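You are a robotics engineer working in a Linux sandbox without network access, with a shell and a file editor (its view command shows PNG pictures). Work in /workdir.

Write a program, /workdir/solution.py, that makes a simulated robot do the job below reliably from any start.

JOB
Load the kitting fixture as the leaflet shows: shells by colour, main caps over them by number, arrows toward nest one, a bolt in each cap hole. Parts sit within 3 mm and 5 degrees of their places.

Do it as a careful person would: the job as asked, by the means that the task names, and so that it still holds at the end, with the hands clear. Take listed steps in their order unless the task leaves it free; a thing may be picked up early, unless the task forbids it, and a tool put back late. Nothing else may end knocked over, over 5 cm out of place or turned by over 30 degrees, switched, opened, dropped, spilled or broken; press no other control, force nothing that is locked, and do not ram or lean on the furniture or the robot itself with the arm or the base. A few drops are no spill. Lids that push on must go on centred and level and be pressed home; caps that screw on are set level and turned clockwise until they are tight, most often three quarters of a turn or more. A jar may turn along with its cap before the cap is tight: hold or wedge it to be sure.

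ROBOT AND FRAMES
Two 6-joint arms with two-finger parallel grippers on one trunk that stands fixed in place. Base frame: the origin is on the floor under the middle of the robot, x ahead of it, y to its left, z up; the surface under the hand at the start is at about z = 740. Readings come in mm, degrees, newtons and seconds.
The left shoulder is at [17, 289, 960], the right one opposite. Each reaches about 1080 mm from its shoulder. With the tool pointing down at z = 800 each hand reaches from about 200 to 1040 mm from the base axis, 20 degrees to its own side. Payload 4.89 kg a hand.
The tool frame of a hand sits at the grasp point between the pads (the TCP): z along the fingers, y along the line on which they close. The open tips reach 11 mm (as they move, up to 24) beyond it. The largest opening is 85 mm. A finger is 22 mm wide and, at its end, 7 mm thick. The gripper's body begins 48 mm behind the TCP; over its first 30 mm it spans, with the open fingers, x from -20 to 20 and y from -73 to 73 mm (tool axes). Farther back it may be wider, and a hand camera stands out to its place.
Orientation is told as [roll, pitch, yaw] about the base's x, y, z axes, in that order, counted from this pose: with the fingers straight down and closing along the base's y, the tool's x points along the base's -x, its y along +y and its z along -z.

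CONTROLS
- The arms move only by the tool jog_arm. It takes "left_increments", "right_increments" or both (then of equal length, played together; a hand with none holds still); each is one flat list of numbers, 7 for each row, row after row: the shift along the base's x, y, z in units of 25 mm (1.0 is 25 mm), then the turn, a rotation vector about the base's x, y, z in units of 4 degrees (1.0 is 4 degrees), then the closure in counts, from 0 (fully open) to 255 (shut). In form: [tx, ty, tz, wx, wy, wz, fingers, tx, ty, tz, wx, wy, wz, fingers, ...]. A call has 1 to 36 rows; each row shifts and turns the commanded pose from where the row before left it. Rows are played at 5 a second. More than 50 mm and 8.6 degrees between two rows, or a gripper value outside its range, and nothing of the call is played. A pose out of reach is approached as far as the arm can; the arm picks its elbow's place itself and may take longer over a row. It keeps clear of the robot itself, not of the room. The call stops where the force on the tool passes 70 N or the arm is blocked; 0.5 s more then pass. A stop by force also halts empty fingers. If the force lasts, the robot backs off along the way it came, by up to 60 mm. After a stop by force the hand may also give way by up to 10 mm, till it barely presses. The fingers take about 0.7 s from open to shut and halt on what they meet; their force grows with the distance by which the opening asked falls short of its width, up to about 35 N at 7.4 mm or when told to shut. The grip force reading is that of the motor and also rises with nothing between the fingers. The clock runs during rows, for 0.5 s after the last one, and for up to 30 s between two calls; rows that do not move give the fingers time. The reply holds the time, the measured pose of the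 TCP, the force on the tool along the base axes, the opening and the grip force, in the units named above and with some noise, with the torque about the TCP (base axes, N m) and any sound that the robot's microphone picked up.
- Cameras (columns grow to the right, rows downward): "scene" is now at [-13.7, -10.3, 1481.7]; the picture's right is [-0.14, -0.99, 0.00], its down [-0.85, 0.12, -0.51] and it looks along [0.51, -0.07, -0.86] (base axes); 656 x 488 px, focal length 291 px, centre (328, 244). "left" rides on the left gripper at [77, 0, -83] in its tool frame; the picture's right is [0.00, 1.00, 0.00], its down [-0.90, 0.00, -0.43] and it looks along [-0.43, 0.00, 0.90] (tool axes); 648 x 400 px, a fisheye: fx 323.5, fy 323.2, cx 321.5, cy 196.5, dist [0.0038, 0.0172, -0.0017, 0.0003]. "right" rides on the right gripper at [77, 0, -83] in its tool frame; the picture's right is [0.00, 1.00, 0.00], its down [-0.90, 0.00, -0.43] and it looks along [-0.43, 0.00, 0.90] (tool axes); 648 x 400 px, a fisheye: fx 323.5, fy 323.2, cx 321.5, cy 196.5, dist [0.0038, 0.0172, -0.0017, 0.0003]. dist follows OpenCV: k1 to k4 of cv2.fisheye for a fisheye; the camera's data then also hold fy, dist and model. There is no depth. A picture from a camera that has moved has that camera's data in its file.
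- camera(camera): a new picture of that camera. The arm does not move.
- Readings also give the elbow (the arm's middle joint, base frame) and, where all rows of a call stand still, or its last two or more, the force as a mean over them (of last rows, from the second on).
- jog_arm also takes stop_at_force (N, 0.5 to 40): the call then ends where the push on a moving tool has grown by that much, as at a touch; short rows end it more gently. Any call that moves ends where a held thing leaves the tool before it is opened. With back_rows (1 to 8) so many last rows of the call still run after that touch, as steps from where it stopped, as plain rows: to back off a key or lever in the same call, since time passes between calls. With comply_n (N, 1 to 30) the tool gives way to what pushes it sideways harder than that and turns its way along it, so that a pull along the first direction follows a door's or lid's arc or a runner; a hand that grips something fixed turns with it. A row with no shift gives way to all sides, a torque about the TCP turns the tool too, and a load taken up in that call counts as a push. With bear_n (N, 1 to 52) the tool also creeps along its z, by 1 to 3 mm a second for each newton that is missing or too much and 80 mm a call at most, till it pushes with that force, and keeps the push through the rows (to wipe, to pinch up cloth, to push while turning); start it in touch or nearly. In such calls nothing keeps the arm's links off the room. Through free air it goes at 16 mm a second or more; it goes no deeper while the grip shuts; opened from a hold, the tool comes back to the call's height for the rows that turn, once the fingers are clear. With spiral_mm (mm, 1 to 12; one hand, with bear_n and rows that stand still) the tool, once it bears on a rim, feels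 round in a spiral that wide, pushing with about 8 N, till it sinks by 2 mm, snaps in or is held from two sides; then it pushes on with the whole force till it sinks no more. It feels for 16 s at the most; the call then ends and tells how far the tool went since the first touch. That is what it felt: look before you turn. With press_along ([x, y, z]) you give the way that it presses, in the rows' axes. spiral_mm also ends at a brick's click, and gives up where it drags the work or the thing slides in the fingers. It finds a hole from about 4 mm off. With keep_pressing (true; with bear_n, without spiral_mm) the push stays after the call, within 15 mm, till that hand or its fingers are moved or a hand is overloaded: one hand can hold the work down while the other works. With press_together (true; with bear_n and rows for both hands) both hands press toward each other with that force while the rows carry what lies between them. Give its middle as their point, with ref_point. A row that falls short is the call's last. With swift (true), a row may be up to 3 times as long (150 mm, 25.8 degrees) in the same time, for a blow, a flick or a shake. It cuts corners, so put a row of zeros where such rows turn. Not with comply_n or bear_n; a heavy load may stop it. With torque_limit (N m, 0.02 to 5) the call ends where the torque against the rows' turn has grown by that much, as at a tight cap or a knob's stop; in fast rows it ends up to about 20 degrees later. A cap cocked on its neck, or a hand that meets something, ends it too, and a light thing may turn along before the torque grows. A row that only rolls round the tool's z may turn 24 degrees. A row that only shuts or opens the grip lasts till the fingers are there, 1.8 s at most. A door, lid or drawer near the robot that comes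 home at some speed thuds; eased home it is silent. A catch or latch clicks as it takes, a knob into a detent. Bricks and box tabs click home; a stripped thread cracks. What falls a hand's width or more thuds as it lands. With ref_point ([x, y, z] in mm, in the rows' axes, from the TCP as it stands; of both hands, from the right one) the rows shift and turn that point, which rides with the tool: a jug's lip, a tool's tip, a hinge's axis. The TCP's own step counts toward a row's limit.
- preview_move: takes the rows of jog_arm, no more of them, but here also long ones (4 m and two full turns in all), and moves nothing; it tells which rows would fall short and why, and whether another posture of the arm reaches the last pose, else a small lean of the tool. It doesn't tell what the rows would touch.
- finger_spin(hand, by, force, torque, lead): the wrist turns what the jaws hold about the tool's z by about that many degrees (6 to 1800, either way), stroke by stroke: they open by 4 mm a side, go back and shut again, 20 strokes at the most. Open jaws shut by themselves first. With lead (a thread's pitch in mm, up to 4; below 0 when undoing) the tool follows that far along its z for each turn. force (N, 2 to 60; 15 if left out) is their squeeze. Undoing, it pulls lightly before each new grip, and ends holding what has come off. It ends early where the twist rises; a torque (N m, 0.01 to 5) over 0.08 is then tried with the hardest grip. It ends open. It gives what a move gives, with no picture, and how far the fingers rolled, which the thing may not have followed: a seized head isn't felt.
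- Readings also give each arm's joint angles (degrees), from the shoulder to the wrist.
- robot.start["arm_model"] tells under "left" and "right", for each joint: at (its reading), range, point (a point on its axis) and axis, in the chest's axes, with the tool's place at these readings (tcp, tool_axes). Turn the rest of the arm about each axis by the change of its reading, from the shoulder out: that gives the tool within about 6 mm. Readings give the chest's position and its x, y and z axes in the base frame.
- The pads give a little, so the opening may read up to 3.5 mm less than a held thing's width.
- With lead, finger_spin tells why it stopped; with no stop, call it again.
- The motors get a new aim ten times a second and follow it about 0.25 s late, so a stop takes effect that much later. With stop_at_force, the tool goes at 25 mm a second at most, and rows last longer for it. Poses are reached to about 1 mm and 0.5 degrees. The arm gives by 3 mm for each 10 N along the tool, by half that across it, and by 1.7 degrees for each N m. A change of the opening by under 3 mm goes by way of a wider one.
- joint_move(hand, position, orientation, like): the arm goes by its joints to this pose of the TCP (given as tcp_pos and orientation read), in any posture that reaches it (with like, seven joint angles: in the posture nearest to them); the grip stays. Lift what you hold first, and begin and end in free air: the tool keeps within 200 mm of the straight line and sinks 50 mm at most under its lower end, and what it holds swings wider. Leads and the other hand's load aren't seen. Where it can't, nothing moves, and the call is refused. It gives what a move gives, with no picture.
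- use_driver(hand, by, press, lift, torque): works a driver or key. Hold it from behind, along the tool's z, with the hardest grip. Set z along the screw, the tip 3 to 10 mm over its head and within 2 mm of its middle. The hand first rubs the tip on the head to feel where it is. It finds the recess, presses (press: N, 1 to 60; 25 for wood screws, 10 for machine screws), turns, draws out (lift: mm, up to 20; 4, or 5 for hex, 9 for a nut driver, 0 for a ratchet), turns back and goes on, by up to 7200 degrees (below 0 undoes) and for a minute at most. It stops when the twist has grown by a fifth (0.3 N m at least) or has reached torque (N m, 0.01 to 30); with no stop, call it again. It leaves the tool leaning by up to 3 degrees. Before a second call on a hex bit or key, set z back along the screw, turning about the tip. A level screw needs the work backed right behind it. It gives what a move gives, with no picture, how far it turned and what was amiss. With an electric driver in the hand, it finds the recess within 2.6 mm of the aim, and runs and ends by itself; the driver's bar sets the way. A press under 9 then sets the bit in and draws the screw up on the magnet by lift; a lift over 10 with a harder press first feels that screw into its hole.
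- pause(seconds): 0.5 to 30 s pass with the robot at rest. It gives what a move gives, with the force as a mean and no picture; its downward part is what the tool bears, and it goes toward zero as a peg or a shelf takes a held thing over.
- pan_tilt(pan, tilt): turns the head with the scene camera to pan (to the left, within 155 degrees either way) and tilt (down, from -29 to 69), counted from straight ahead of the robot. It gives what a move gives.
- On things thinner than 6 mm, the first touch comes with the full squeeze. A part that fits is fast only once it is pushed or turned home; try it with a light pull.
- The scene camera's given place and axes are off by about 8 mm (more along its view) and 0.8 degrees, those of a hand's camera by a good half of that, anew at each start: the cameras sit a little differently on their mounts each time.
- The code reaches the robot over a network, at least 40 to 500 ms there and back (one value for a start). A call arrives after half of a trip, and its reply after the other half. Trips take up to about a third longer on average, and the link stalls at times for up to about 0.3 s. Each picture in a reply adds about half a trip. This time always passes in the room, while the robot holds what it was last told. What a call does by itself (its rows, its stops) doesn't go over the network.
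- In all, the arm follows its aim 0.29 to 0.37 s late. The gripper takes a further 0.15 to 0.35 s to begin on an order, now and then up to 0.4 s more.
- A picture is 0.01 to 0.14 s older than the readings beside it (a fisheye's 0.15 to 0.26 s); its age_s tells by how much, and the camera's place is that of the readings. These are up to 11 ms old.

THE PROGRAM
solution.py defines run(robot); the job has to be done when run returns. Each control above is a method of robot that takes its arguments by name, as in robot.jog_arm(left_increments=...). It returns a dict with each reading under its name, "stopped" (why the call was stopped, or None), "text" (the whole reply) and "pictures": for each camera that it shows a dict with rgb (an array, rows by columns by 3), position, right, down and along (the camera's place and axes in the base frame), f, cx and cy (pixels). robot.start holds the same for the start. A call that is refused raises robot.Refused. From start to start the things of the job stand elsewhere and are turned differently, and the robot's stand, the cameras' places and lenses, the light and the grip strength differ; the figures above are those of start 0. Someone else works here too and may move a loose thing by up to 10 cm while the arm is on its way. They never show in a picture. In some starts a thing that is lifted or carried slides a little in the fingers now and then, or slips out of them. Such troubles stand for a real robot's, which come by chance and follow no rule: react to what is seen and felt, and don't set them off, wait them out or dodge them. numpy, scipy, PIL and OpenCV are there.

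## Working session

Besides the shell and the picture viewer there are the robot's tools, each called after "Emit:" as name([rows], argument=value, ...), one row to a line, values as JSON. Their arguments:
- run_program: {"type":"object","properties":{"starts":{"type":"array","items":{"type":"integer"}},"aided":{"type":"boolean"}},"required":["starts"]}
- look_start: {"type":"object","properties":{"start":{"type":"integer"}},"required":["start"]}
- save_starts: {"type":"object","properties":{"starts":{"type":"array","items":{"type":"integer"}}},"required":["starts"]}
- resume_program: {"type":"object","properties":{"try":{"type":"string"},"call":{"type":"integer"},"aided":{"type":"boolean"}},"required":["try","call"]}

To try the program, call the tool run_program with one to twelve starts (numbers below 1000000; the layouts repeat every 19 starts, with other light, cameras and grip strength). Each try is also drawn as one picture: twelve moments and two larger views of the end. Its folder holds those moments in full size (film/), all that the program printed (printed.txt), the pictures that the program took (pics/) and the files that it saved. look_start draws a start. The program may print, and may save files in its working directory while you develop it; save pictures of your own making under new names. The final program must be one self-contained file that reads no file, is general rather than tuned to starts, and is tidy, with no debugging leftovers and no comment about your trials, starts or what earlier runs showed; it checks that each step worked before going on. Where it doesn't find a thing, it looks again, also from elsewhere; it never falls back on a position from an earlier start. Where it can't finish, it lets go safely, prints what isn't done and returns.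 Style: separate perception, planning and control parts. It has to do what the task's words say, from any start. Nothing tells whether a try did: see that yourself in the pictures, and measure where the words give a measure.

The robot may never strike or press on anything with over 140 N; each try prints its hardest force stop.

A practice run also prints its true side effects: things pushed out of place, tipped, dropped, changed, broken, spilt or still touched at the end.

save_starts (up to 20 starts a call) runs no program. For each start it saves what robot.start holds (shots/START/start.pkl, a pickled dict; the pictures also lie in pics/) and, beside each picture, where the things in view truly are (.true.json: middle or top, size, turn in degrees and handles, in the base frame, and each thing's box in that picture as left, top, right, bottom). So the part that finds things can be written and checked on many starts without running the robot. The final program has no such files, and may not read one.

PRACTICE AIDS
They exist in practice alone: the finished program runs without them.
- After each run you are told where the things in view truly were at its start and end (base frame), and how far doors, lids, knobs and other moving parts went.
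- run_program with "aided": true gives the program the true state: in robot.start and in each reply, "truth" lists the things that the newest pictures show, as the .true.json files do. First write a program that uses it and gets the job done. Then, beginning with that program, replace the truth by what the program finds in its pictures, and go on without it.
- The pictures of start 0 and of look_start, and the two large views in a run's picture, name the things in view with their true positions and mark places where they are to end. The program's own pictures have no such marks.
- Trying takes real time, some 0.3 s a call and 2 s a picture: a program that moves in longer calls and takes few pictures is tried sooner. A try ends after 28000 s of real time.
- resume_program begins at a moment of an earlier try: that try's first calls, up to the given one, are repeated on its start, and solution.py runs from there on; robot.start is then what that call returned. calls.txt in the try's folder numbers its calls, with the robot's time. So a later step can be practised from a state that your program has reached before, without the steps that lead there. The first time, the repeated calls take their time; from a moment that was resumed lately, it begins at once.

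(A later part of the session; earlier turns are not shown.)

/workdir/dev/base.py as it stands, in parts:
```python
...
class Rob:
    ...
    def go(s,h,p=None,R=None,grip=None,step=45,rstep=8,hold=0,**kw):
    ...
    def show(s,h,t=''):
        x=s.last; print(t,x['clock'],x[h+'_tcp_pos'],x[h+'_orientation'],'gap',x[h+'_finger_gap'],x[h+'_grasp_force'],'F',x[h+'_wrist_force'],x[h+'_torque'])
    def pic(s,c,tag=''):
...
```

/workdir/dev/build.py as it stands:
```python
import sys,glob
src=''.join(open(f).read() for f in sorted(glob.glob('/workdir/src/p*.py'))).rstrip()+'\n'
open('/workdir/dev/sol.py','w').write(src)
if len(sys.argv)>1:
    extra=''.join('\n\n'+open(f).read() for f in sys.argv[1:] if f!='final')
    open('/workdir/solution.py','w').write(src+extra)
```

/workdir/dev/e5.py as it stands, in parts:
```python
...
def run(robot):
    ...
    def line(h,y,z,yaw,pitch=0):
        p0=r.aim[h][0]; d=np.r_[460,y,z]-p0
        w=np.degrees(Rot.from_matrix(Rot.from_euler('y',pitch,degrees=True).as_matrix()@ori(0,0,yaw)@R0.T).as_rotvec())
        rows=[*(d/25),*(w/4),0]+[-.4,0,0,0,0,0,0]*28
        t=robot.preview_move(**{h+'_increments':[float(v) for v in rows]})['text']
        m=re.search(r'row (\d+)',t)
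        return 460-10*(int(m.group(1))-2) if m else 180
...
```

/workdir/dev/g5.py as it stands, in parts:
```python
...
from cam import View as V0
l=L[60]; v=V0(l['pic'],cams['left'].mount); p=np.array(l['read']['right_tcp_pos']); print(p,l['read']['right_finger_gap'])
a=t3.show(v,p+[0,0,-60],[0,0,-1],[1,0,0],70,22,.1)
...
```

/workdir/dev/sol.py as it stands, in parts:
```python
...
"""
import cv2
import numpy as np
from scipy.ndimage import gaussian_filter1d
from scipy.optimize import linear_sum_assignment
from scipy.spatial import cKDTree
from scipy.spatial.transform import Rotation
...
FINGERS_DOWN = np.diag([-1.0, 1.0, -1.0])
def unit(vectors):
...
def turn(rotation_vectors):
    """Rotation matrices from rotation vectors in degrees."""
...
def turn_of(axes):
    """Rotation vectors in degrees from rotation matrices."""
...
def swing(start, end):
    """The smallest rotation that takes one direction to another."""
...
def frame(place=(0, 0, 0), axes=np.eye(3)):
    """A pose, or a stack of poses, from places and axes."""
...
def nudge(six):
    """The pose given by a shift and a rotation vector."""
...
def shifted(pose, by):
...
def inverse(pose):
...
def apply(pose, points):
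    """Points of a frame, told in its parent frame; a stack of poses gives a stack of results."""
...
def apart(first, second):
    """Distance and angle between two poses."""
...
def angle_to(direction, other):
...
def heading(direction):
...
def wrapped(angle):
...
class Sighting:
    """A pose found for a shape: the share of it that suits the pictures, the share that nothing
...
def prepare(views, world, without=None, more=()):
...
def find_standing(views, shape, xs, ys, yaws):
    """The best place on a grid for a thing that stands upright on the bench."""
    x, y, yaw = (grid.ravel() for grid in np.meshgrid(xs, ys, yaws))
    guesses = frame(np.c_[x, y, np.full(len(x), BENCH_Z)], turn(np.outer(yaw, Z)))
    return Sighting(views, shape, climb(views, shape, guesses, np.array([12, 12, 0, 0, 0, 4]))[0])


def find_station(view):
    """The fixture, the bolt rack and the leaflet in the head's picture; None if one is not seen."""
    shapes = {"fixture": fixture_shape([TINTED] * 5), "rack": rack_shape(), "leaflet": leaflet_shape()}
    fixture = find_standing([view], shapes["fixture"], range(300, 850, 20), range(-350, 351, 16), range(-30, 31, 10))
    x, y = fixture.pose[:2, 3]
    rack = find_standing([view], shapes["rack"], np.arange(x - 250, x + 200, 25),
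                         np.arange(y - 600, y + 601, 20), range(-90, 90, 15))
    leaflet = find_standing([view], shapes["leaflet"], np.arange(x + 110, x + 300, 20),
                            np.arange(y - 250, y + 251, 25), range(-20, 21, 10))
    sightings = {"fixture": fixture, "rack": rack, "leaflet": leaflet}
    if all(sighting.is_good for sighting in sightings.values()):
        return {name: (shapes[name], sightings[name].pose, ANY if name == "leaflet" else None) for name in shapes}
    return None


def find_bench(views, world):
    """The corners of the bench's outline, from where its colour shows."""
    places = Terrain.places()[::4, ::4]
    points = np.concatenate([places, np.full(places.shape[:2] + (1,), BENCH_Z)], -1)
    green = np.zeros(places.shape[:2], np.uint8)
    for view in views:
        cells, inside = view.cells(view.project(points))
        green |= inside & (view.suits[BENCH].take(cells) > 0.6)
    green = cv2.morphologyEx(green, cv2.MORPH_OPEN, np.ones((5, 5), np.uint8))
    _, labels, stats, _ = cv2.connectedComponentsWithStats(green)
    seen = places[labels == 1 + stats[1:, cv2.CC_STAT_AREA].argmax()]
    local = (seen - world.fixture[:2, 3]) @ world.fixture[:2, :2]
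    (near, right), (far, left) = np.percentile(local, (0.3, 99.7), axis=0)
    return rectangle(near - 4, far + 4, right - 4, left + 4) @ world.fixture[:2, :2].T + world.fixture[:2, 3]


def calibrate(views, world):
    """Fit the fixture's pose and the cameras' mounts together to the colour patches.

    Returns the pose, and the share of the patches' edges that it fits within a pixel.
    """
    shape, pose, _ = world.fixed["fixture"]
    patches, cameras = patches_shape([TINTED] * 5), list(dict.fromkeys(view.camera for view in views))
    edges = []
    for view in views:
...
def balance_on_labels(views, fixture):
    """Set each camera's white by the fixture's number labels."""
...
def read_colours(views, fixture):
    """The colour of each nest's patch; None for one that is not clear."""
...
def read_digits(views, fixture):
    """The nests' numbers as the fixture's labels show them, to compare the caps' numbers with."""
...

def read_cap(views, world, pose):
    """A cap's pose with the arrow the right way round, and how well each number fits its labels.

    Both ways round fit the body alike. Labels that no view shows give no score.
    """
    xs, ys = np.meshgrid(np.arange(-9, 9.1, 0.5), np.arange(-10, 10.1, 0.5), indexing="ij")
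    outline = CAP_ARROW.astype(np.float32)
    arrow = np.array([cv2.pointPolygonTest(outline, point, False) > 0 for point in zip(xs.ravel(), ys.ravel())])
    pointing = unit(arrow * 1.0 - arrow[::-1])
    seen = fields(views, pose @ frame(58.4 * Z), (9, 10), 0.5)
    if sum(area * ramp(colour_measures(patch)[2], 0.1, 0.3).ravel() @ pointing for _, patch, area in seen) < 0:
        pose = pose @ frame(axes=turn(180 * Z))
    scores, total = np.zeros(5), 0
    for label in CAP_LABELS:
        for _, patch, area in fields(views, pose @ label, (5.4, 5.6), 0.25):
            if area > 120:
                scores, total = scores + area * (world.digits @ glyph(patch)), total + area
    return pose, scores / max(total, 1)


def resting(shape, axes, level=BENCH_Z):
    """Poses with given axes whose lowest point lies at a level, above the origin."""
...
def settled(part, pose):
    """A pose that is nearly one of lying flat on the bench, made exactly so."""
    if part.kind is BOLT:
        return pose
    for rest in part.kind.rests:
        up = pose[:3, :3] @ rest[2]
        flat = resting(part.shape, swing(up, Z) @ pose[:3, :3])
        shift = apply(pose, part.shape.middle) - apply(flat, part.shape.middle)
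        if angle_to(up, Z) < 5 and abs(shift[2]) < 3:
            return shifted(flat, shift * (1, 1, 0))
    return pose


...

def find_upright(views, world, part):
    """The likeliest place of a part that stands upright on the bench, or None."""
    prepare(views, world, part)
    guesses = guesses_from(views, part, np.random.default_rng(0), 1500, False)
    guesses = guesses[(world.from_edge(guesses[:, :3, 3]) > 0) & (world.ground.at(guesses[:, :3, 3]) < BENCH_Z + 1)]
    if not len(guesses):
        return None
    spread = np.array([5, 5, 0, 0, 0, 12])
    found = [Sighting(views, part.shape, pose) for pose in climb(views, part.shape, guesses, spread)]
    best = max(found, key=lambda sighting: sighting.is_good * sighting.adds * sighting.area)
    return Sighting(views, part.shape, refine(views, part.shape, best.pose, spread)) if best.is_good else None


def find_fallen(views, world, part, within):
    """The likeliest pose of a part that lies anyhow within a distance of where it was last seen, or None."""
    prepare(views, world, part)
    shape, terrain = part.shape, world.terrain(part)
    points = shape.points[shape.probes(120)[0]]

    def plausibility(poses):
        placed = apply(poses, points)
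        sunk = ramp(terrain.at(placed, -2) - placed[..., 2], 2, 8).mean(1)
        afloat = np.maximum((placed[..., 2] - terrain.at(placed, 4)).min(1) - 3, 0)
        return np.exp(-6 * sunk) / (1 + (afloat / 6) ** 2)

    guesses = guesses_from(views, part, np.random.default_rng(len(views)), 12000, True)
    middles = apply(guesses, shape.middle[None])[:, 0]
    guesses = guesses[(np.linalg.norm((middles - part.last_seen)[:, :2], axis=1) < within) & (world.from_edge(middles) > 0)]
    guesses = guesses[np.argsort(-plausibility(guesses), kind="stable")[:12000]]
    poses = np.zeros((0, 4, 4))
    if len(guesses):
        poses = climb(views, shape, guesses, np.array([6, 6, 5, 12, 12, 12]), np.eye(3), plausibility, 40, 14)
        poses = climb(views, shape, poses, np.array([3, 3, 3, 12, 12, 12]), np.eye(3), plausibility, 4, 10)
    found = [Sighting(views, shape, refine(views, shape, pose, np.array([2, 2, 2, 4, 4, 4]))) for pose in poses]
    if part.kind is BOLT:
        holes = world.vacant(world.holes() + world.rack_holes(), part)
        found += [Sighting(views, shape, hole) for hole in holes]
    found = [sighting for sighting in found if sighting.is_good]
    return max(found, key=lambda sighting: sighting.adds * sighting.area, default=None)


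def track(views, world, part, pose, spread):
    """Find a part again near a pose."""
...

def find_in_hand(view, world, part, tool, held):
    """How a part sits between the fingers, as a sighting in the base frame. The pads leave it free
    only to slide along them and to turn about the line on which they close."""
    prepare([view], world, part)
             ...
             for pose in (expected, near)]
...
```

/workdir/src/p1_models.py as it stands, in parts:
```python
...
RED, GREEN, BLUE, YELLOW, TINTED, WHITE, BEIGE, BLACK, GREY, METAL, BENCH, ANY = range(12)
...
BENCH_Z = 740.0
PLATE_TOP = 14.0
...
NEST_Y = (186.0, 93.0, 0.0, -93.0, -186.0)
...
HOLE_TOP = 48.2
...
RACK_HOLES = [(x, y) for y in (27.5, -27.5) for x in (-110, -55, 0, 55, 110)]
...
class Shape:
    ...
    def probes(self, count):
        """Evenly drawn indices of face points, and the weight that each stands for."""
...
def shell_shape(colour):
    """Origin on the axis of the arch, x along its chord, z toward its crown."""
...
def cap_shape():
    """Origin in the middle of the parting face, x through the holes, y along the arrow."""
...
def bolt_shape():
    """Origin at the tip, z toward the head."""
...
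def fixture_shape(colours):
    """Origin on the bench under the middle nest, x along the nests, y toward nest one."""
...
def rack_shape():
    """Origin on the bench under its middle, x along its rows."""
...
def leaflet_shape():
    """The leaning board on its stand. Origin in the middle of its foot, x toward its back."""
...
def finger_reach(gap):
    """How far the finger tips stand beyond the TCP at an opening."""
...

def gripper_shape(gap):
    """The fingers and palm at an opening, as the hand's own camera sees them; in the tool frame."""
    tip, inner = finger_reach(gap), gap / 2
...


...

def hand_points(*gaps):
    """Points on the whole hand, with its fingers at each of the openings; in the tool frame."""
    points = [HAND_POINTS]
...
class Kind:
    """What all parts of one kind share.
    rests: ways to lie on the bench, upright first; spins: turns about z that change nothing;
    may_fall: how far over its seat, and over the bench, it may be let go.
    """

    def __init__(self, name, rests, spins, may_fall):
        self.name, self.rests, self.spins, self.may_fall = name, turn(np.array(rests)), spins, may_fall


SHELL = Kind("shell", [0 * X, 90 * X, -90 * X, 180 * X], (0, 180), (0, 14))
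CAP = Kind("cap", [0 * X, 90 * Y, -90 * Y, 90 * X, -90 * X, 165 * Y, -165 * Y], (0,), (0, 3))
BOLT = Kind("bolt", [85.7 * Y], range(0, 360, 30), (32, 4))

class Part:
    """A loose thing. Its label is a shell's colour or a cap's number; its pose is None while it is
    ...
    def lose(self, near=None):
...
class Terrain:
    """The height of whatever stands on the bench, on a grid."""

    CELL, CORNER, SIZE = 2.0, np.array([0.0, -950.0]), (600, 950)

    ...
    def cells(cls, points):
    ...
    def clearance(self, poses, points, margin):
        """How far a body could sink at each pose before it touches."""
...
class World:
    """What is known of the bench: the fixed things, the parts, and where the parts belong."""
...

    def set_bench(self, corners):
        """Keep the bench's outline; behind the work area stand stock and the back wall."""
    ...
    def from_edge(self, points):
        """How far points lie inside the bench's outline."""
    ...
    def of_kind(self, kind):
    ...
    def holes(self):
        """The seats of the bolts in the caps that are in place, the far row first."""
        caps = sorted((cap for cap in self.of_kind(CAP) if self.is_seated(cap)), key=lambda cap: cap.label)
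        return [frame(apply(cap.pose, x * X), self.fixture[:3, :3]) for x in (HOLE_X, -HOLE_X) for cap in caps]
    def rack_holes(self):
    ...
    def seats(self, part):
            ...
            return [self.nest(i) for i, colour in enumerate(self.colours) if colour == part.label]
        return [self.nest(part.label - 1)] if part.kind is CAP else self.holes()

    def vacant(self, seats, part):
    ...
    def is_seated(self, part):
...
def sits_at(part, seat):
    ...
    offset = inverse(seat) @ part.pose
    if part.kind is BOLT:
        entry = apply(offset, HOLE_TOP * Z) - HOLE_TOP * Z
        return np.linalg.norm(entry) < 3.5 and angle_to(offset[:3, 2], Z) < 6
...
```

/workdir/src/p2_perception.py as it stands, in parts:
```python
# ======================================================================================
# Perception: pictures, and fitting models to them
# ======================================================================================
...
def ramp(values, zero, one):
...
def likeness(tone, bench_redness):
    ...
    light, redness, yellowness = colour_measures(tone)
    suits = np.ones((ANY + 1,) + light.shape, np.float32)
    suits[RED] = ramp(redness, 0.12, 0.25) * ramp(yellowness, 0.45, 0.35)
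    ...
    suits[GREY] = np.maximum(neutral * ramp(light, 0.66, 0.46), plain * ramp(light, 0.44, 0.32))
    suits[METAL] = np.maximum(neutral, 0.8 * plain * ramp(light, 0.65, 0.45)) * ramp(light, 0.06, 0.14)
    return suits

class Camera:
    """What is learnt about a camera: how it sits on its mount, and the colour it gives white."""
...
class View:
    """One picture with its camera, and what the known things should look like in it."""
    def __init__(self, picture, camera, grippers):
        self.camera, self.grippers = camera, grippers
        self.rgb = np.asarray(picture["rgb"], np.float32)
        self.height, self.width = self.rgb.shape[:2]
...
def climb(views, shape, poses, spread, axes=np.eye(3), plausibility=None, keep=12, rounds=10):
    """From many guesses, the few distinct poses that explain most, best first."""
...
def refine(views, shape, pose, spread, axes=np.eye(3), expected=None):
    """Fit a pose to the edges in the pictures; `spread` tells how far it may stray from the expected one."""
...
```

View /workdir/v/a.png

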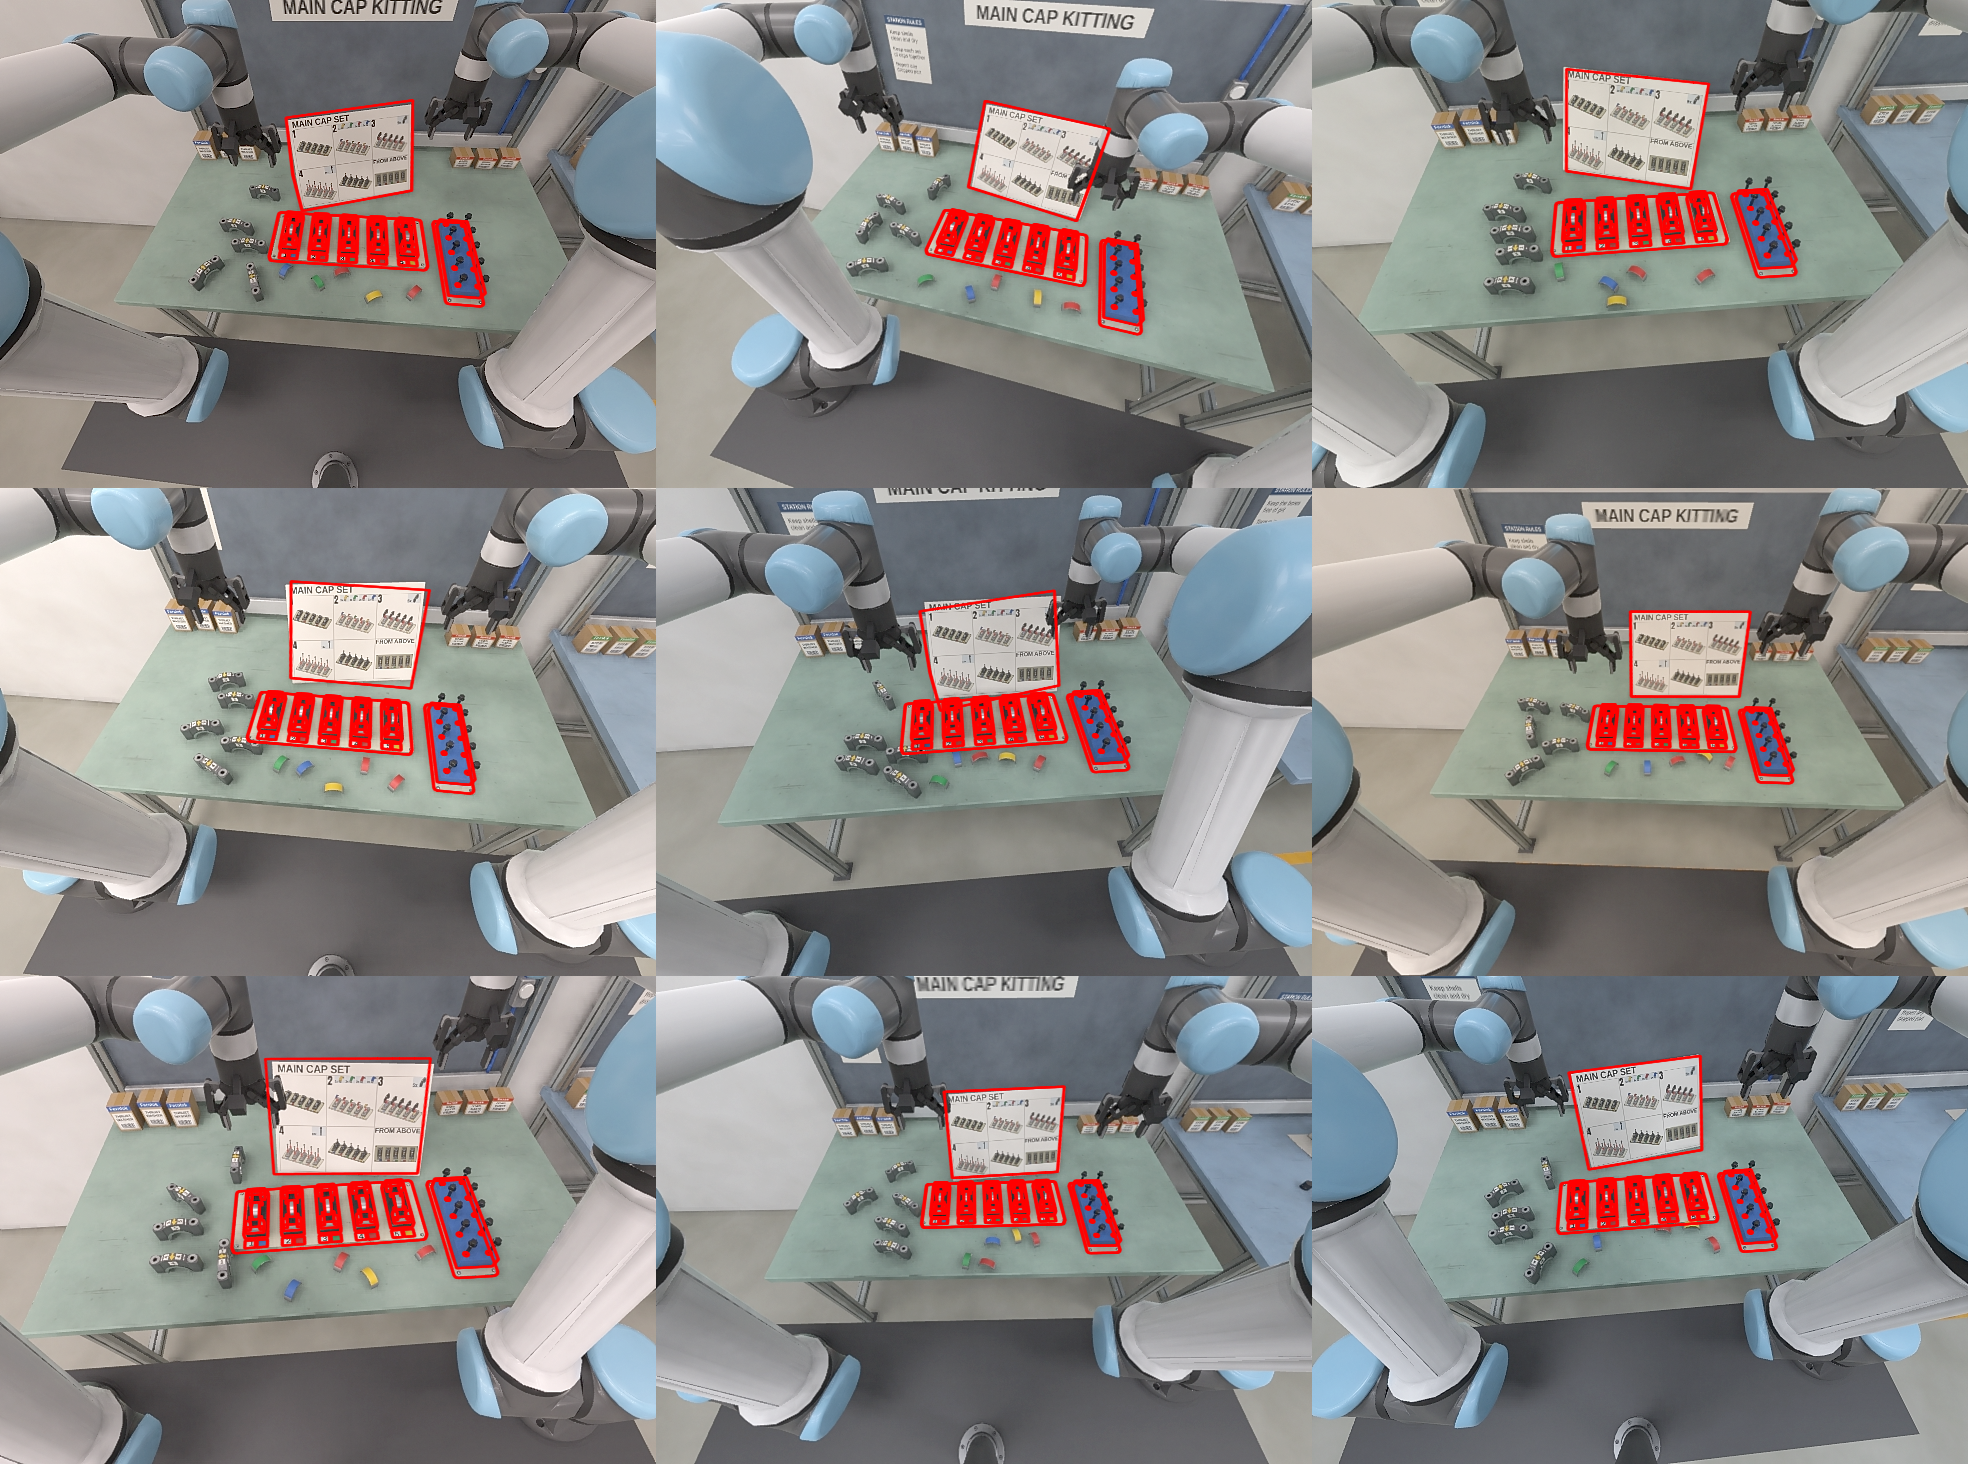

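```bash
cd /workdir; wc -l src/*
```

```text
  103 src/p0_head.py
  409 src/p1_models.py
  297 src/p2_perception.py
  276 src/p3_recognition.py
 1085 total
```

```bash
cd /workdir && python - <<'E'
import sys; sys.path.insert(0,'dev'); from sub import *
sub('src/p0_head.py',('import cv2\n','from functools import cache\nfrom itertools import islice, product\n\nimport cv2\n'),('from scipy.spatial import cKDTree','from scipy.sparse.csgraph import dijkstra\nfrom scipy.spatial import cKDTree'))
sub('src/p1_models.py',('np.array([0.0, -950.0]), (600, 950)','np.array([0.0, -960.0]), (600, 960)'),('def gripper_shape(gap):','@cache\ndef gripper_shape(gap):'),('def hand_points(*gaps):','@cache\ndef hand_points(*gaps):'),
('''    may_fall: how far over its seat, and over the bench, it may be let go.
    """

    def __init__(self, name, rests, spins, may_fall):
        self.name, self.rests, self.spins, self.may_fall = name, turn(np.array(rests)), spins, may_fall
''','''    entry: how far over its seat it is still free; may_fall: how far over its seat, and over the
    bench, it may be let go.
    """

    def __init__(self, rests, spins, entry, may_fall):
        self.rests, self.spins, self.entry, self.may_fall = turn(np.array(rests)), spins, entry, may_fall
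'''),
('Kind("shell", [0 * X, 90 * X, -90 * X, 180 * X], (0, 180), (0, 14))','Kind([0 * X, 90 * X, -90 * X, 180 * X], (0, 180), 14, (0, 14))'),
('Kind("cap", [0 * X, 90 * Y, -90 * Y, 90 * X, -90 * X, 165 * Y, -165 * Y], (0,), (0, 3))','Kind([0 * X, 90 * Y, -90 * Y, 90 * X, -90 * X, 165 * Y, -165 * Y], (0,), 19, (0, 3))'),
('Kind("bolt", [85.7 * Y], range(0, 360, 30), (32, 4))','Kind([85.7 * Y], range(0, 360, 30), HOLE_TOP + 5, (30, 4))'))
sub('src/p2_perception.py',('np.ones((ANY + 1,) + light.shape, np.float32)','np.ones((ANY + 1,) + light.shape, np.float32)'),('''light, 0.06, 0.14)
    return suits''','''light, 0.06, 0.14)
    return suits.astype(np.float16)'''),('np.asarray(picture["rgb"], np.float32)','np.asarray(picture["rgb"], np.uint8)'))
f='src/p3_recognition.py'
cut(f,'def find_station','def find_bench','''def find_station(view, world):
    """Put the fixture, the bolt rack and the leaflet of the head's picture in the world; False if one is not seen."""
    fixture = fixture_shape([TINTED] * 5)
    found = find_standing([view], fixture, range(300, 850, 20), range(-350, 351, 16), range(-30, 31, 10))
    world.fixed = {"fixture": (fixture, found.pose, None)}
    x, y = found.pose[:2, 3]
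    searches = [("rack", rack_shape(), None, (-250, 200), 600, range(-90, 90, 15)),
                ("leaflet", leaflet_shape(), ANY, (90, 300), 250, range(-30, 31, 10))]
    for name, shape, look, (near, far), aside, yaws in searches:
        if found.is_good:
            prepare([view], world)
            found = find_standing([view], shape, x + np.arange(near, far, 20), y + np.arange(-aside, aside, 20), yaws)
            world.fixed[name] = (shape, refine([view], shape, found.pose, np.array([15, 15, 0, 0, 0, 5])), look)
    return found.is_good


def refine_fixed(views, world, name):
    """Improve the pose of the rack or the leaflet from the hands' pictures."""
    shape, pose, look = world.fixed.pop(name)
    prepare(views, world)
    spread = np.array([10, 10, 0, 0, 0, 2])
    pose = refine(views, shape, climb(views, shape, pose[None], spread, rounds=14)[0], spread)
    world.fixed[name] = (shape, pose, look)


''')
sub(f,('np.array([12, 12, 0, 0, 0, 4]))[0])','np.array([14, 14, 0, 0, 0, 6]), rounds=16)[0])'),
('''    _, labels, stats, _ = cv2.connectedComponentsWithStats(green)
    seen = places[labels == 1 + stats[1:, cv2.CC_STAT_AREA].argmax()]
''','''    seen = places[green > 0]
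'''),
('''    """A pose that is nearly one of lying flat on the bench, made exactly so."""
    if part.kind is BOLT:
        return pose
''','''    """A pose that is nearly one of lying flat on the bench, made exactly so. A bolt, which is the
    same all round, gets the spin that puts its y level."""
    if part.kind is BOLT:
        axis = pose[:3, 2]
        level = unit(np.cross(Z, axis)) if angle_to(axis, Z) > 8 else swing(Z, axis) @ Y
        return frame(pose[:3, 3], np.array([np.cross(level, axis), level, axis]).T)
'''))
E
cat > src/p4_planning.py <<'E'
# ======================================================================================
# Planning: reach, grasps, places and paths
# ======================================================================================

FULLY_OPEN = 85
GREATEST_LEAN = 52
CAMERA_IN_TOOL = np.array([77.0, 0.0, -83.0])
CAMERA_SLANT = 25.5


def lean_of(tools):
    return angle_to(tools[..., :3, 2], -Z)


class Arm:
    """Where an arm can go, from the lengths of its links."""

    TOOL, WRIST, SIDEWAYS, SHORTEST, LONGEST, GREATEST_SPIN = 242.0, 100.0, 133.3, 163.0, 808.0, 170.0

    def __init__(self, side, start):
        self.side, self.sign = side, 1 if side == "left" else -1
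        self.shoulder = np.add(start["chest position"], start["arm_model"][side]["point"][0])
        self.parked = frame((450, 650 * self.sign, 1010), FINGERS_DOWN)

    def posture(self, tools):
        """How far the arm is stretched, and the angle of its last joint."""
        along, across = tools[..., :3, 2], tools[..., :3, 0]
        wrist = tools[..., :3, 3] - self.TOOL * along - self.shoulder
        out = np.maximum(np.linalg.norm(wrist[..., :2], axis=-1), self.SIDEWAYS)
        bearing = np.radians(heading(wrist)) + self.sign * np.arcsin(self.SIDEWAYS / out)
        sideways = np.stack([-np.sin(bearing), np.cos(bearing), 0 * bearing], -1)
        link = unit(np.cross(along, sideways))
        stretch = np.linalg.norm(wrist + self.sign * self.SIDEWAYS * sideways - self.WRIST * link, axis=-1)
        spin = np.arctan2((np.cross(link, across) * along).sum(-1), -(link * across).sum(-1))
        return stretch * (out > self.SIDEWAYS + 10), np.degrees(spin)

    def spans(self, tools):
        """Whether poses are neither too near, nor too far, nor up against the other arm's shoulder."""
        stretch = self.posture(tools)[0]
        other = np.linalg.norm(tools[..., :2, 3] - self.shoulder[:2] * (1, -1), axis=-1)
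        return (stretch > self.SHORTEST) & (stretch < self.LONGEST) & (other > 275)

    def strain(self, tools):
        """A cost for poses near the limits of the arm; endless for those beyond."""
        stretch, spin = self.posture(tools)
        cost = np.maximum(stretch - 740, 0) / 30 + np.maximum(190 - stretch, 0) / 15 + np.maximum(np.abs(spin) - 140, 0) / 30
        usable = self.spans(tools) & (np.abs(spin) < self.GREATEST_SPIN - 6) & (lean_of(tools) < GREATEST_LEAN)
        return np.where(usable, cost, np.inf)


class Grasps:
    """Ways to hold a shape: the tool's pose in the shape's frame, the width held, and a cost.

    A family of grasps closes along one direction on some points, from all round. Its spots say
    where on the pads a point may lie: how far off their middle and how far from their tips.
    """

    def __init__(self, shape, families):
        rows, body = [], shape.points[shape.probes(400)[0]]
        for closing, width, points, spots in families:
            reach, start = finger_reach(width), np.cross(closing, np.roll(closing, 1))
            for (point, point_cost), (across, depth, spot_cost), angle, sign in product(
                    points, spots, range(0, 360, 15), (1, -1)):
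                along = turn(angle * closing) @ start
                axes = np.array([np.cross(sign * closing, along), sign * closing, along]).T
                tool = frame(point + axes @ (-across, 0, depth - reach), axes)
                x, y, z = np.abs(apply(inverse(tool), body) + 100 * Z).T - np.array([[0], [0], [100]])
                if z.min() > -44 and np.all(y[(x < 12.5) & (z < reach + 1)] < width / 2 + 1.5):
                    rows.append((tool, width, point_cost + spot_cost))
        self.tools, self.widths, self.costs = (np.array(column) for column in zip(*rows))

    def spun(self, spins):
        """Add the same grasps turned about the shape's z."""
        self.tools = (frame(axes=turn(np.outer(spins, Z)))[:, None] @ self.tools).reshape(-1, 4, 4)
        self.widths, self.costs = np.tile(self.widths, len(spins)), np.tile(self.costs, len(spins))
        return self


@cache
def grasps_of(kind):
    corners = [(7, 4, 3), (-7, 4, 3)]
    if kind is SHELL:
        on_arch = [(25.2 * turn(angle * Y) @ Z, abs(angle) / 15) for angle in (0, 35, -35, 65, -65)]
        return Grasps(shell_shape(RED), [(Y, 19, on_arch, [(0, 13, 0), (0, 7, 1.5), *corners]),
                                         (X, 52, [(4 * Z, 6)], [(0, 8, 0), (0, 4, 1), *corners])])
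    if kind is CAP:
        flanks = [((0, 0, 40), 0)] + [((x, 0, 26), 5) for x in (-42, 42)]
        ends = [((x, 0, HOLE_TOP / 2), 6) for x in (-42, 42)]
        spots = [(0, 16, 0), (0, 9, 1.5), (5, 6, 4), (-5, 6, 4)]
        return Grasps(cap_shape(), [(Y, 24, flanks, spots), (Z, 49, ends, spots)])
    head = (Y, 18, [(87.5 * Z, 0)], [(0, 17, 0), (0, 4, 2), *corners])
    shank = (Y, 9, [(54 * Z, 6), (42 * Z, 8)], [(0, 10, 0), (0, 4, 1), *corners])
    return Grasps(bolt_shape(), [head, shank]).spun(range(0, 180, 30))


class Transfer:
    """A plan to take a part with an arm and to put it down at a pose."""

    def __init__(self, arm, pick, grasp, width, opening):
        self.arm, self.pick, self.grasp, self.width, self.opening = arm, pick, grasp, width, opening


class Release:
    """Where a held part is to end, how far over that it is let go, and how wide the fingers open."""

    def __init__(self, seat, fall, opening, entry):
        self.seat, self.fall, self.opening, self.entry = seat, fall, opening, entry

    def tool(self, held, rise=0):
        return shifted(self.seat @ inverse(held), (self.fall + rise) * Z)


class Planner:
    def __init__(self, world, arms):
        self.world, self.arms = world, arms

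    # ---- where to look from

    def viewpoint(self, arm, target, azimuth, slant, distance):
        """A free tool pose whose camera looks at a target, from as near the wished side as can be; or None."""
        terrain = self.world.terrain()
        for farther, aside, steeper in product((0, 40, 90), (0, 25, -25), (0, 20, -20)):
            axes = turn((azimuth + aside) * Z) @ turn((CAMERA_SLANT - slant + steeper) * Y) @ FINGERS_DOWN
            sight = axes @ turn(-CAMERA_SLANT * Y) @ Z
            tool = frame(target - (distance + farther) * sight - axes @ CAMERA_IN_TOOL, axes)
            if arm.strain(tool) < 2 and terrain.clearance(tool, hand_points(FULLY_OPEN), 10) > 30:
                return tool
        return None

    # ---- how to hold a part and where to put it

    @staticmethod
    def finger_room(tools, widths, terrain, allowed):
        """For each tool pose, the widest useful opening at which the hand is free once it is raised
        by no more than is allowed (0 if there is none), and that rise."""
        openings, rises = np.zeros(len(tools), int), np.zeros(len(tools))
        for width, play in product(np.unique(widths), (20, 10)):
            open_to = int(min(width + play, FULLY_OPEN))
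            chosen = np.flatnonzero((widths == width) & (openings == 0))
            room = np.minimum(terrain.clearance(tools[chosen], hand_points(open_to), 2 + play // 10),
                              terrain.clearance(tools[chosen], hand_points(int(width)), -2))
            free = room + allowed >= 1
            openings[chosen[free]], rises[chosen[free]] = open_to, np.maximum(1 - room[free], 0)
        return openings, rises

    def free_spots(self, part, near):
        """A few places on the bench with room all round, within the reach of both arms."""
        places = Terrain.places()
        taken = (self.world.terrain(part).heights > BENCH_Z + 1) | (self.world.inland < 20)
        room = np.minimum(cv2.distanceTransform(np.uint8(~taken), cv2.DIST_L2, 3) * Terrain.CELL, 85)[::5, ::5]
        places = places[::5, ::5]
        tools = frame(np.concatenate([places, np.full(places.shape[:2] + (1,), BENCH_Z + 60)], -1), FINGERS_DOWN)
        merit = room - np.linalg.norm(places - near[:2], axis=-1) / 40 - sum(20 * ~arm.spans(tools) for arm in self.arms)
        spots = []
        while len(spots) < 4 and merit.max() > 0:
            best = np.unravel_index(merit.argmax(), merit.shape)
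            if room[best] > part.shape.radius + 5:
                spots.append(places[best])
            merit[np.linalg.norm(places - places[best], axis=-1) < 110] = -1
        return spots

    def destinations(self, part, near):
        """Sets of poses to bring a part to, the most useful first: its seats, then places from which
        it is easier to seat. Each comes with costs, the fall allowed and the height of entry."""
        kind, world = part.kind, self.world
        spins = frame(axes=turn(np.outer(kind.spins, Z)))
        for seats in [world.seats(part)] + ([world.rack_holes()] if kind is BOLT else []):
            seats = world.vacant(seats, part)
            if seats:
                poses = (np.array(seats)[:, None] @ spins).reshape(-1, 4, 4)
                yield poses, np.repeat(np.arange(len(seats)), len(spins)), kind.may_fall[0], kind.entry
        spots, yaws = self.free_spots(part, near), turn(np.outer(range(0, 360, 30), Z))
        for rests in (kind.rests[:1], kind.rests[1:3]):
            if len(rests) and spots:
                axes = (yaws[:, None, None] @ rests[:, None] @ spins[:, :3, :3]).reshape(-1, 3, 3)
                poses = resting(part.shape, axes)
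                poses = shifted(poses, -apply(poses, part.shape.middle[None])[:, 0] * (1, 1, 0))
                poses = np.concatenate([shifted(poses, (*spot, 0)) for spot in spots])
                yield poses, np.repeat(np.arange(len(spots)), len(axes)), kind.may_fall[1], 10

    def releases(self, part, destination, holds, terrain):
        """Pairs of a hold and a release at a destination, cheapest first.

        A hold is an arm, the tool's pose now or at the pick, the grasp, its width and a cost.
        """
        seats, seat_costs, may_fall, entry = destination
        costs = np.zeros((len(holds), len(seats)))
        for row, (arm, pick, grasp, _, cost) in zip(costs, holds):
            tools = seats @ grasp
            turned = np.abs(arm.posture(tools)[1] - arm.posture(pick)[1])
            row[:] = (cost + seat_costs + arm.strain(tools) + arm.strain(shifted(tools, 70 * Z)) + turned / 200
                      + (lean_of(tools) / 13) ** 2 + np.abs(heading(-tools[:, :3, 0])) / 100)
        order = np.argsort(costs, axis=None, kind="stable")[:min(np.isfinite(costs).sum(), 4000)]
        for at in range(0, len(order), 50):
            rows, columns = np.unravel_index(order[at:at + 50], costs.shape)
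            tools = seats[columns] @ np.array([holds[row][2] for row in rows])
            openings, falls = self.finger_room(tools, np.array([holds[row][3] for row in rows]), terrain, may_fall)
            for i in np.flatnonzero(openings):
                yield rows[i], Release(seats[columns[i]], falls[i], openings[i], max(entry - falls[i], 0))

    def transfers(self, part, tools_now, busy_arm):
        """For each kind of destination, the ways to get a part there: pairs of a transfer and a release."""
        terrain, grasps = self.world.terrain(part), grasps_of(part.kind)
        picks = part.pose @ grasps.tools
        askew = np.abs(90 - angle_to(picks[:, :3, 1], Z))
        chosen = np.flatnonzero((lean_of(picks) < GREATEST_LEAN) & (askew < 40))
        openings = self.finger_room(picks[chosen], grasps.widths[chosen], terrain, 0)[0]
        holds, plans = [], []
        for arm, (i, opening) in product(self.arms, zip(chosen, openings)):
            pick, width = picks[i], grasps.widths[i]
            cost = grasps.costs[i] + (lean_of(pick) / 16) ** 2 + (askew[i] / 20) ** 2 + 3 * (opening < width + 20)
            cost += arm.strain(pick) + arm.strain(shifted(pick, 70 * Z)) + 1.5 * (arm is not busy_arm)
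            if opening and np.isfinite(cost):
                cost += abs(arm.posture(pick)[1] - arm.posture(tools_now[arm.side])[1]) / 300
                holds.append((arm, pick, grasps.tools[i], width, cost))
                plans.append(Transfer(arm, pick, grasps.tools[i], width, opening))
        for destination in self.destinations(part, part.pose[:3, 3]):
            yield ((plans[row], release) for row, release in self.releases(part, destination, holds, terrain))

    def releases_of_held(self, part, arm, tool, held, width):
        """For each kind of destination, the ways to put down a part as it is held."""
        terrain, hold = self.world.terrain(part), (arm, tool, inverse(held), width, 0)
        for destination in self.destinations(part, tool[:3, 3]):
            yield (release for _, release in self.releases(part, destination, [hold], terrain))

    # ---- how to get there

    def corners(self, arm, start, end, terrain, load_radius):
        """The corners of the cheapest way over the bench. It keeps off tall things, and a load stays
        over the bare bench as long as it can, where a fall would do least harm."""
        places = Terrain.places()[2::5, 2::5]
        heights = terrain.heights.reshape(len(places), 5, -1, 5).max((1, 3)) - BENCH_Z

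        def within(radius):
            return cv2.dilate(heights, cv2.getStructuringElement(cv2.MORPH_ELLIPSE, (2 * int(radius / 10) + 1,) * 2))

        def spanned(height):
            return arm.spans(frame(np.dstack([places, 0 * heights + BENCH_Z + height]), FINGERS_DOWN))

        tolls = 1 + 20.0 * (within(100) > 145) + 30.0 * ~spanned(170)
        if load_radius:
            tolls += within(load_radius + 12) / 12 + 3 * ~spanned(60) + 5 * ramp(self.world.from_edge(places), 110, 30)
        nodes = np.vstack([start[:2], end[:2], places[::5, ::5][(spanned(170) & (self.world.from_edge(places) > 0))[::5, ::5]]])
        nodes = nodes[np.linalg.norm(nodes - start[:2], axis=1) + np.linalg.norm(nodes - end[:2], axis=1)
                      < np.linalg.norm(start[:2] - end[:2]) + 450].astype(np.float32)
        shares = np.linspace(0.01, 0.99, 40, dtype=np.float32)[:, None]
        rows, columns = Terrain.cells(nodes[:, None, None] * (1 - shares) + nodes[None, :, None] * shares)
        costs = tolls[rows // 5, columns // 5].mean(-1) * np.linalg.norm(nodes[:, None] - nodes, axis=-1) + 40
        following, way = dijkstra(costs, indices=1, return_predecessors=True)[1], [0]
        while way[-1] != 1:
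            way.append(following[way[-1]])
        return np.vstack([start[:2], nodes[way[1:-1]], end[:2]])

    def path(self, arm, start, end, gap, load=None, room=30):
        """Tool poses from one pose to another with `room` under the hand and its load; None if the arm
        cannot follow. The load is given as points in the tool frame."""
        terrain, body = self.world.terrain(), hand_points(*gap)
        lowest = BENCH_Z + 150 if load is None else 0
        radius = 0 if load is None else np.ptp(load @ end[:2, :3].T, axis=0).max() / 2
        body = body if load is None else np.vstack([body, load])
        corners = self.corners(arm, start[:3, 3], end[:3, 3], terrain, radius)
        marks = np.r_[0, np.cumsum(np.linalg.norm(np.diff(corners, axis=0), axis=1) + 1e-3)]
        leans = [turn_of(swing(-Z, pose[:3, 2])) for pose in (start, end)]
        yaws = [heading(-(turn(-lean) @ pose[:3, 0])) for lean, pose in zip(leans, (start, end))]
        short = wrapped(yaws[1] - yaws[0])
        for yaw in (short, short - 360 * np.sign(short)):
            count = int(max(marks[-1] / 8, (abs(yaw) + np.linalg.norm(leans[1] - leans[0])) / 3)) + 2
            along = np.linspace(0, marks[-1], count)
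            share = ramp(along, 0, max(marks[-1] - 120, 0.6 * marks[-1]))[:, None]
            axes = turn(leans[0] + share * (leans[1] - leans[0])) @ turn((yaws[0] + share * yaw) * Z) @ FINGERS_DOWN
            poses = frame(np.c_[np.interp(along, marks, corners[:, 0]), np.interp(along, marks, corners[:, 1]), 0 * along], axes)
            heights = np.maximum(room - terrain.clearance(poses, body, 8), min(lowest, max(start[2, 3], end[2, 3])))
            heights[[0, -1]] = np.maximum(heights[[0, -1]], (start[2, 3], end[2, 3]))
            for _ in range(12):
                heights += 15 * (arm.posture(shifted(poses, np.outer(heights, Z)))[0] < arm.SHORTEST)
            slack = np.maximum(np.abs(along[:, None] - along) - 20, 0)
            poses = shifted(poses, np.outer((heights - 0.8 * slack).max(1), Z))
            stretch, spin = arm.posture(poses)
            if np.abs(spin).max() < arm.GREATEST_SPIN + 3 and stretch.min() > arm.SHORTEST - 5 and stretch.max() < arm.LONGEST + 5:
                return [*poses, end]
        return None


E
cat > src/p5_control.py <<'E'
# ======================================================================================
# Control: moving the arms and taking pictures
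# ======================================================================================


class Setback(Exception):
    """A step did not work; it can be tried again."""


class Slipped(Setback):
    """What the hand held has left it."""


class GiveUp(Exception):
    """The job cannot be finished."""


def in_steps(start, poses, step, degrees=8.0):
    """The fewest poses that follow a path closely and lie no farther apart than one row may."""
    dense = [start]
    for pose in poses:
        first = dense[-1]
        change = np.r_[pose[:3, 3] - first[:3, 3], turn_of(pose[:3, :3] @ first[:3, :3].T)]
        count = int(max(np.linalg.norm(change[:3]) / step, np.linalg.norm(change[3:]) / degrees)) + 1
        dense += [frame(first[:3, 3] + change[:3] * k / count, turn(change[3:] * k / count) @ first[:3, :3])
                  for k in range(1, count + 1)]
    kept = [0]
    for i in range(2, len(dense)):
        distance, angle = apart(dense[kept[-1]], dense[i])
        passed = np.array([pose[:3, 3] for pose in dense[kept[-1]:i + 1]]) - dense[kept[-1]][:3, 3]
        if distance > step or angle > degrees or np.linalg.norm(np.cross(passed, unit(passed[-1])), axis=1).max() > 2:
            kept.append(i - 1)
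    return [dense[i] for i in kept[1:]] + [dense[-1]]


def rows_for(start, poses, closure):
    rows = []
    for before, pose in zip([start, *poses], poses):
        rows.append([*(pose[:3, 3] - before[:3, 3]) / 25, *turn_of(pose[:3, :3] @ before[:3, :3].T) / 4, closure])
    return rows


class Rig:
    """The robot, with its latest readings."""

    def __init__(self, robot):
        self.robot, self.readings = robot, robot.start
        self.cameras = {name: Camera() for name in ("left", "right", "scene")}
        self.hands = {side: Hand(self, Arm(side, robot.start)) for side in ("left", "right")}

    def picture(self, name):
        picture = self.robot.camera(camera=name)["pictures"][name]
        grippers = [(gripper_shape(3 * round(hand.gap / 3)), hand.tool, None) for hand in self.hands.values()]
        return View(picture, self.cameras[name], grippers)

    def turn_head(self, pan, tilt):
        self.readings = self.robot.pan_tilt(pan=float(pan), tilt=float(tilt))


class Hand:
    """One arm with its gripper. Every move is counted from the measured pose, so errors do not add up."""

    def __init__(self, rig, arm):
        self.rig, self.arm, self.side = rig, arm, arm.side
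        self.opening, self.held_width = FULLY_OPEN, None

    @property
    def tool(self):
        angles = self.rig.readings[f"{self.side}_orientation"]
        axes = Rotation.from_euler("xyz", angles, degrees=True).as_matrix() @ FINGERS_DOWN
        return frame(self.rig.readings[f"{self.side}_tcp_pos"], axes)

    @property
    def gap(self):
        return self.rig.readings[f"{self.side}_finger_gap"]

    @property
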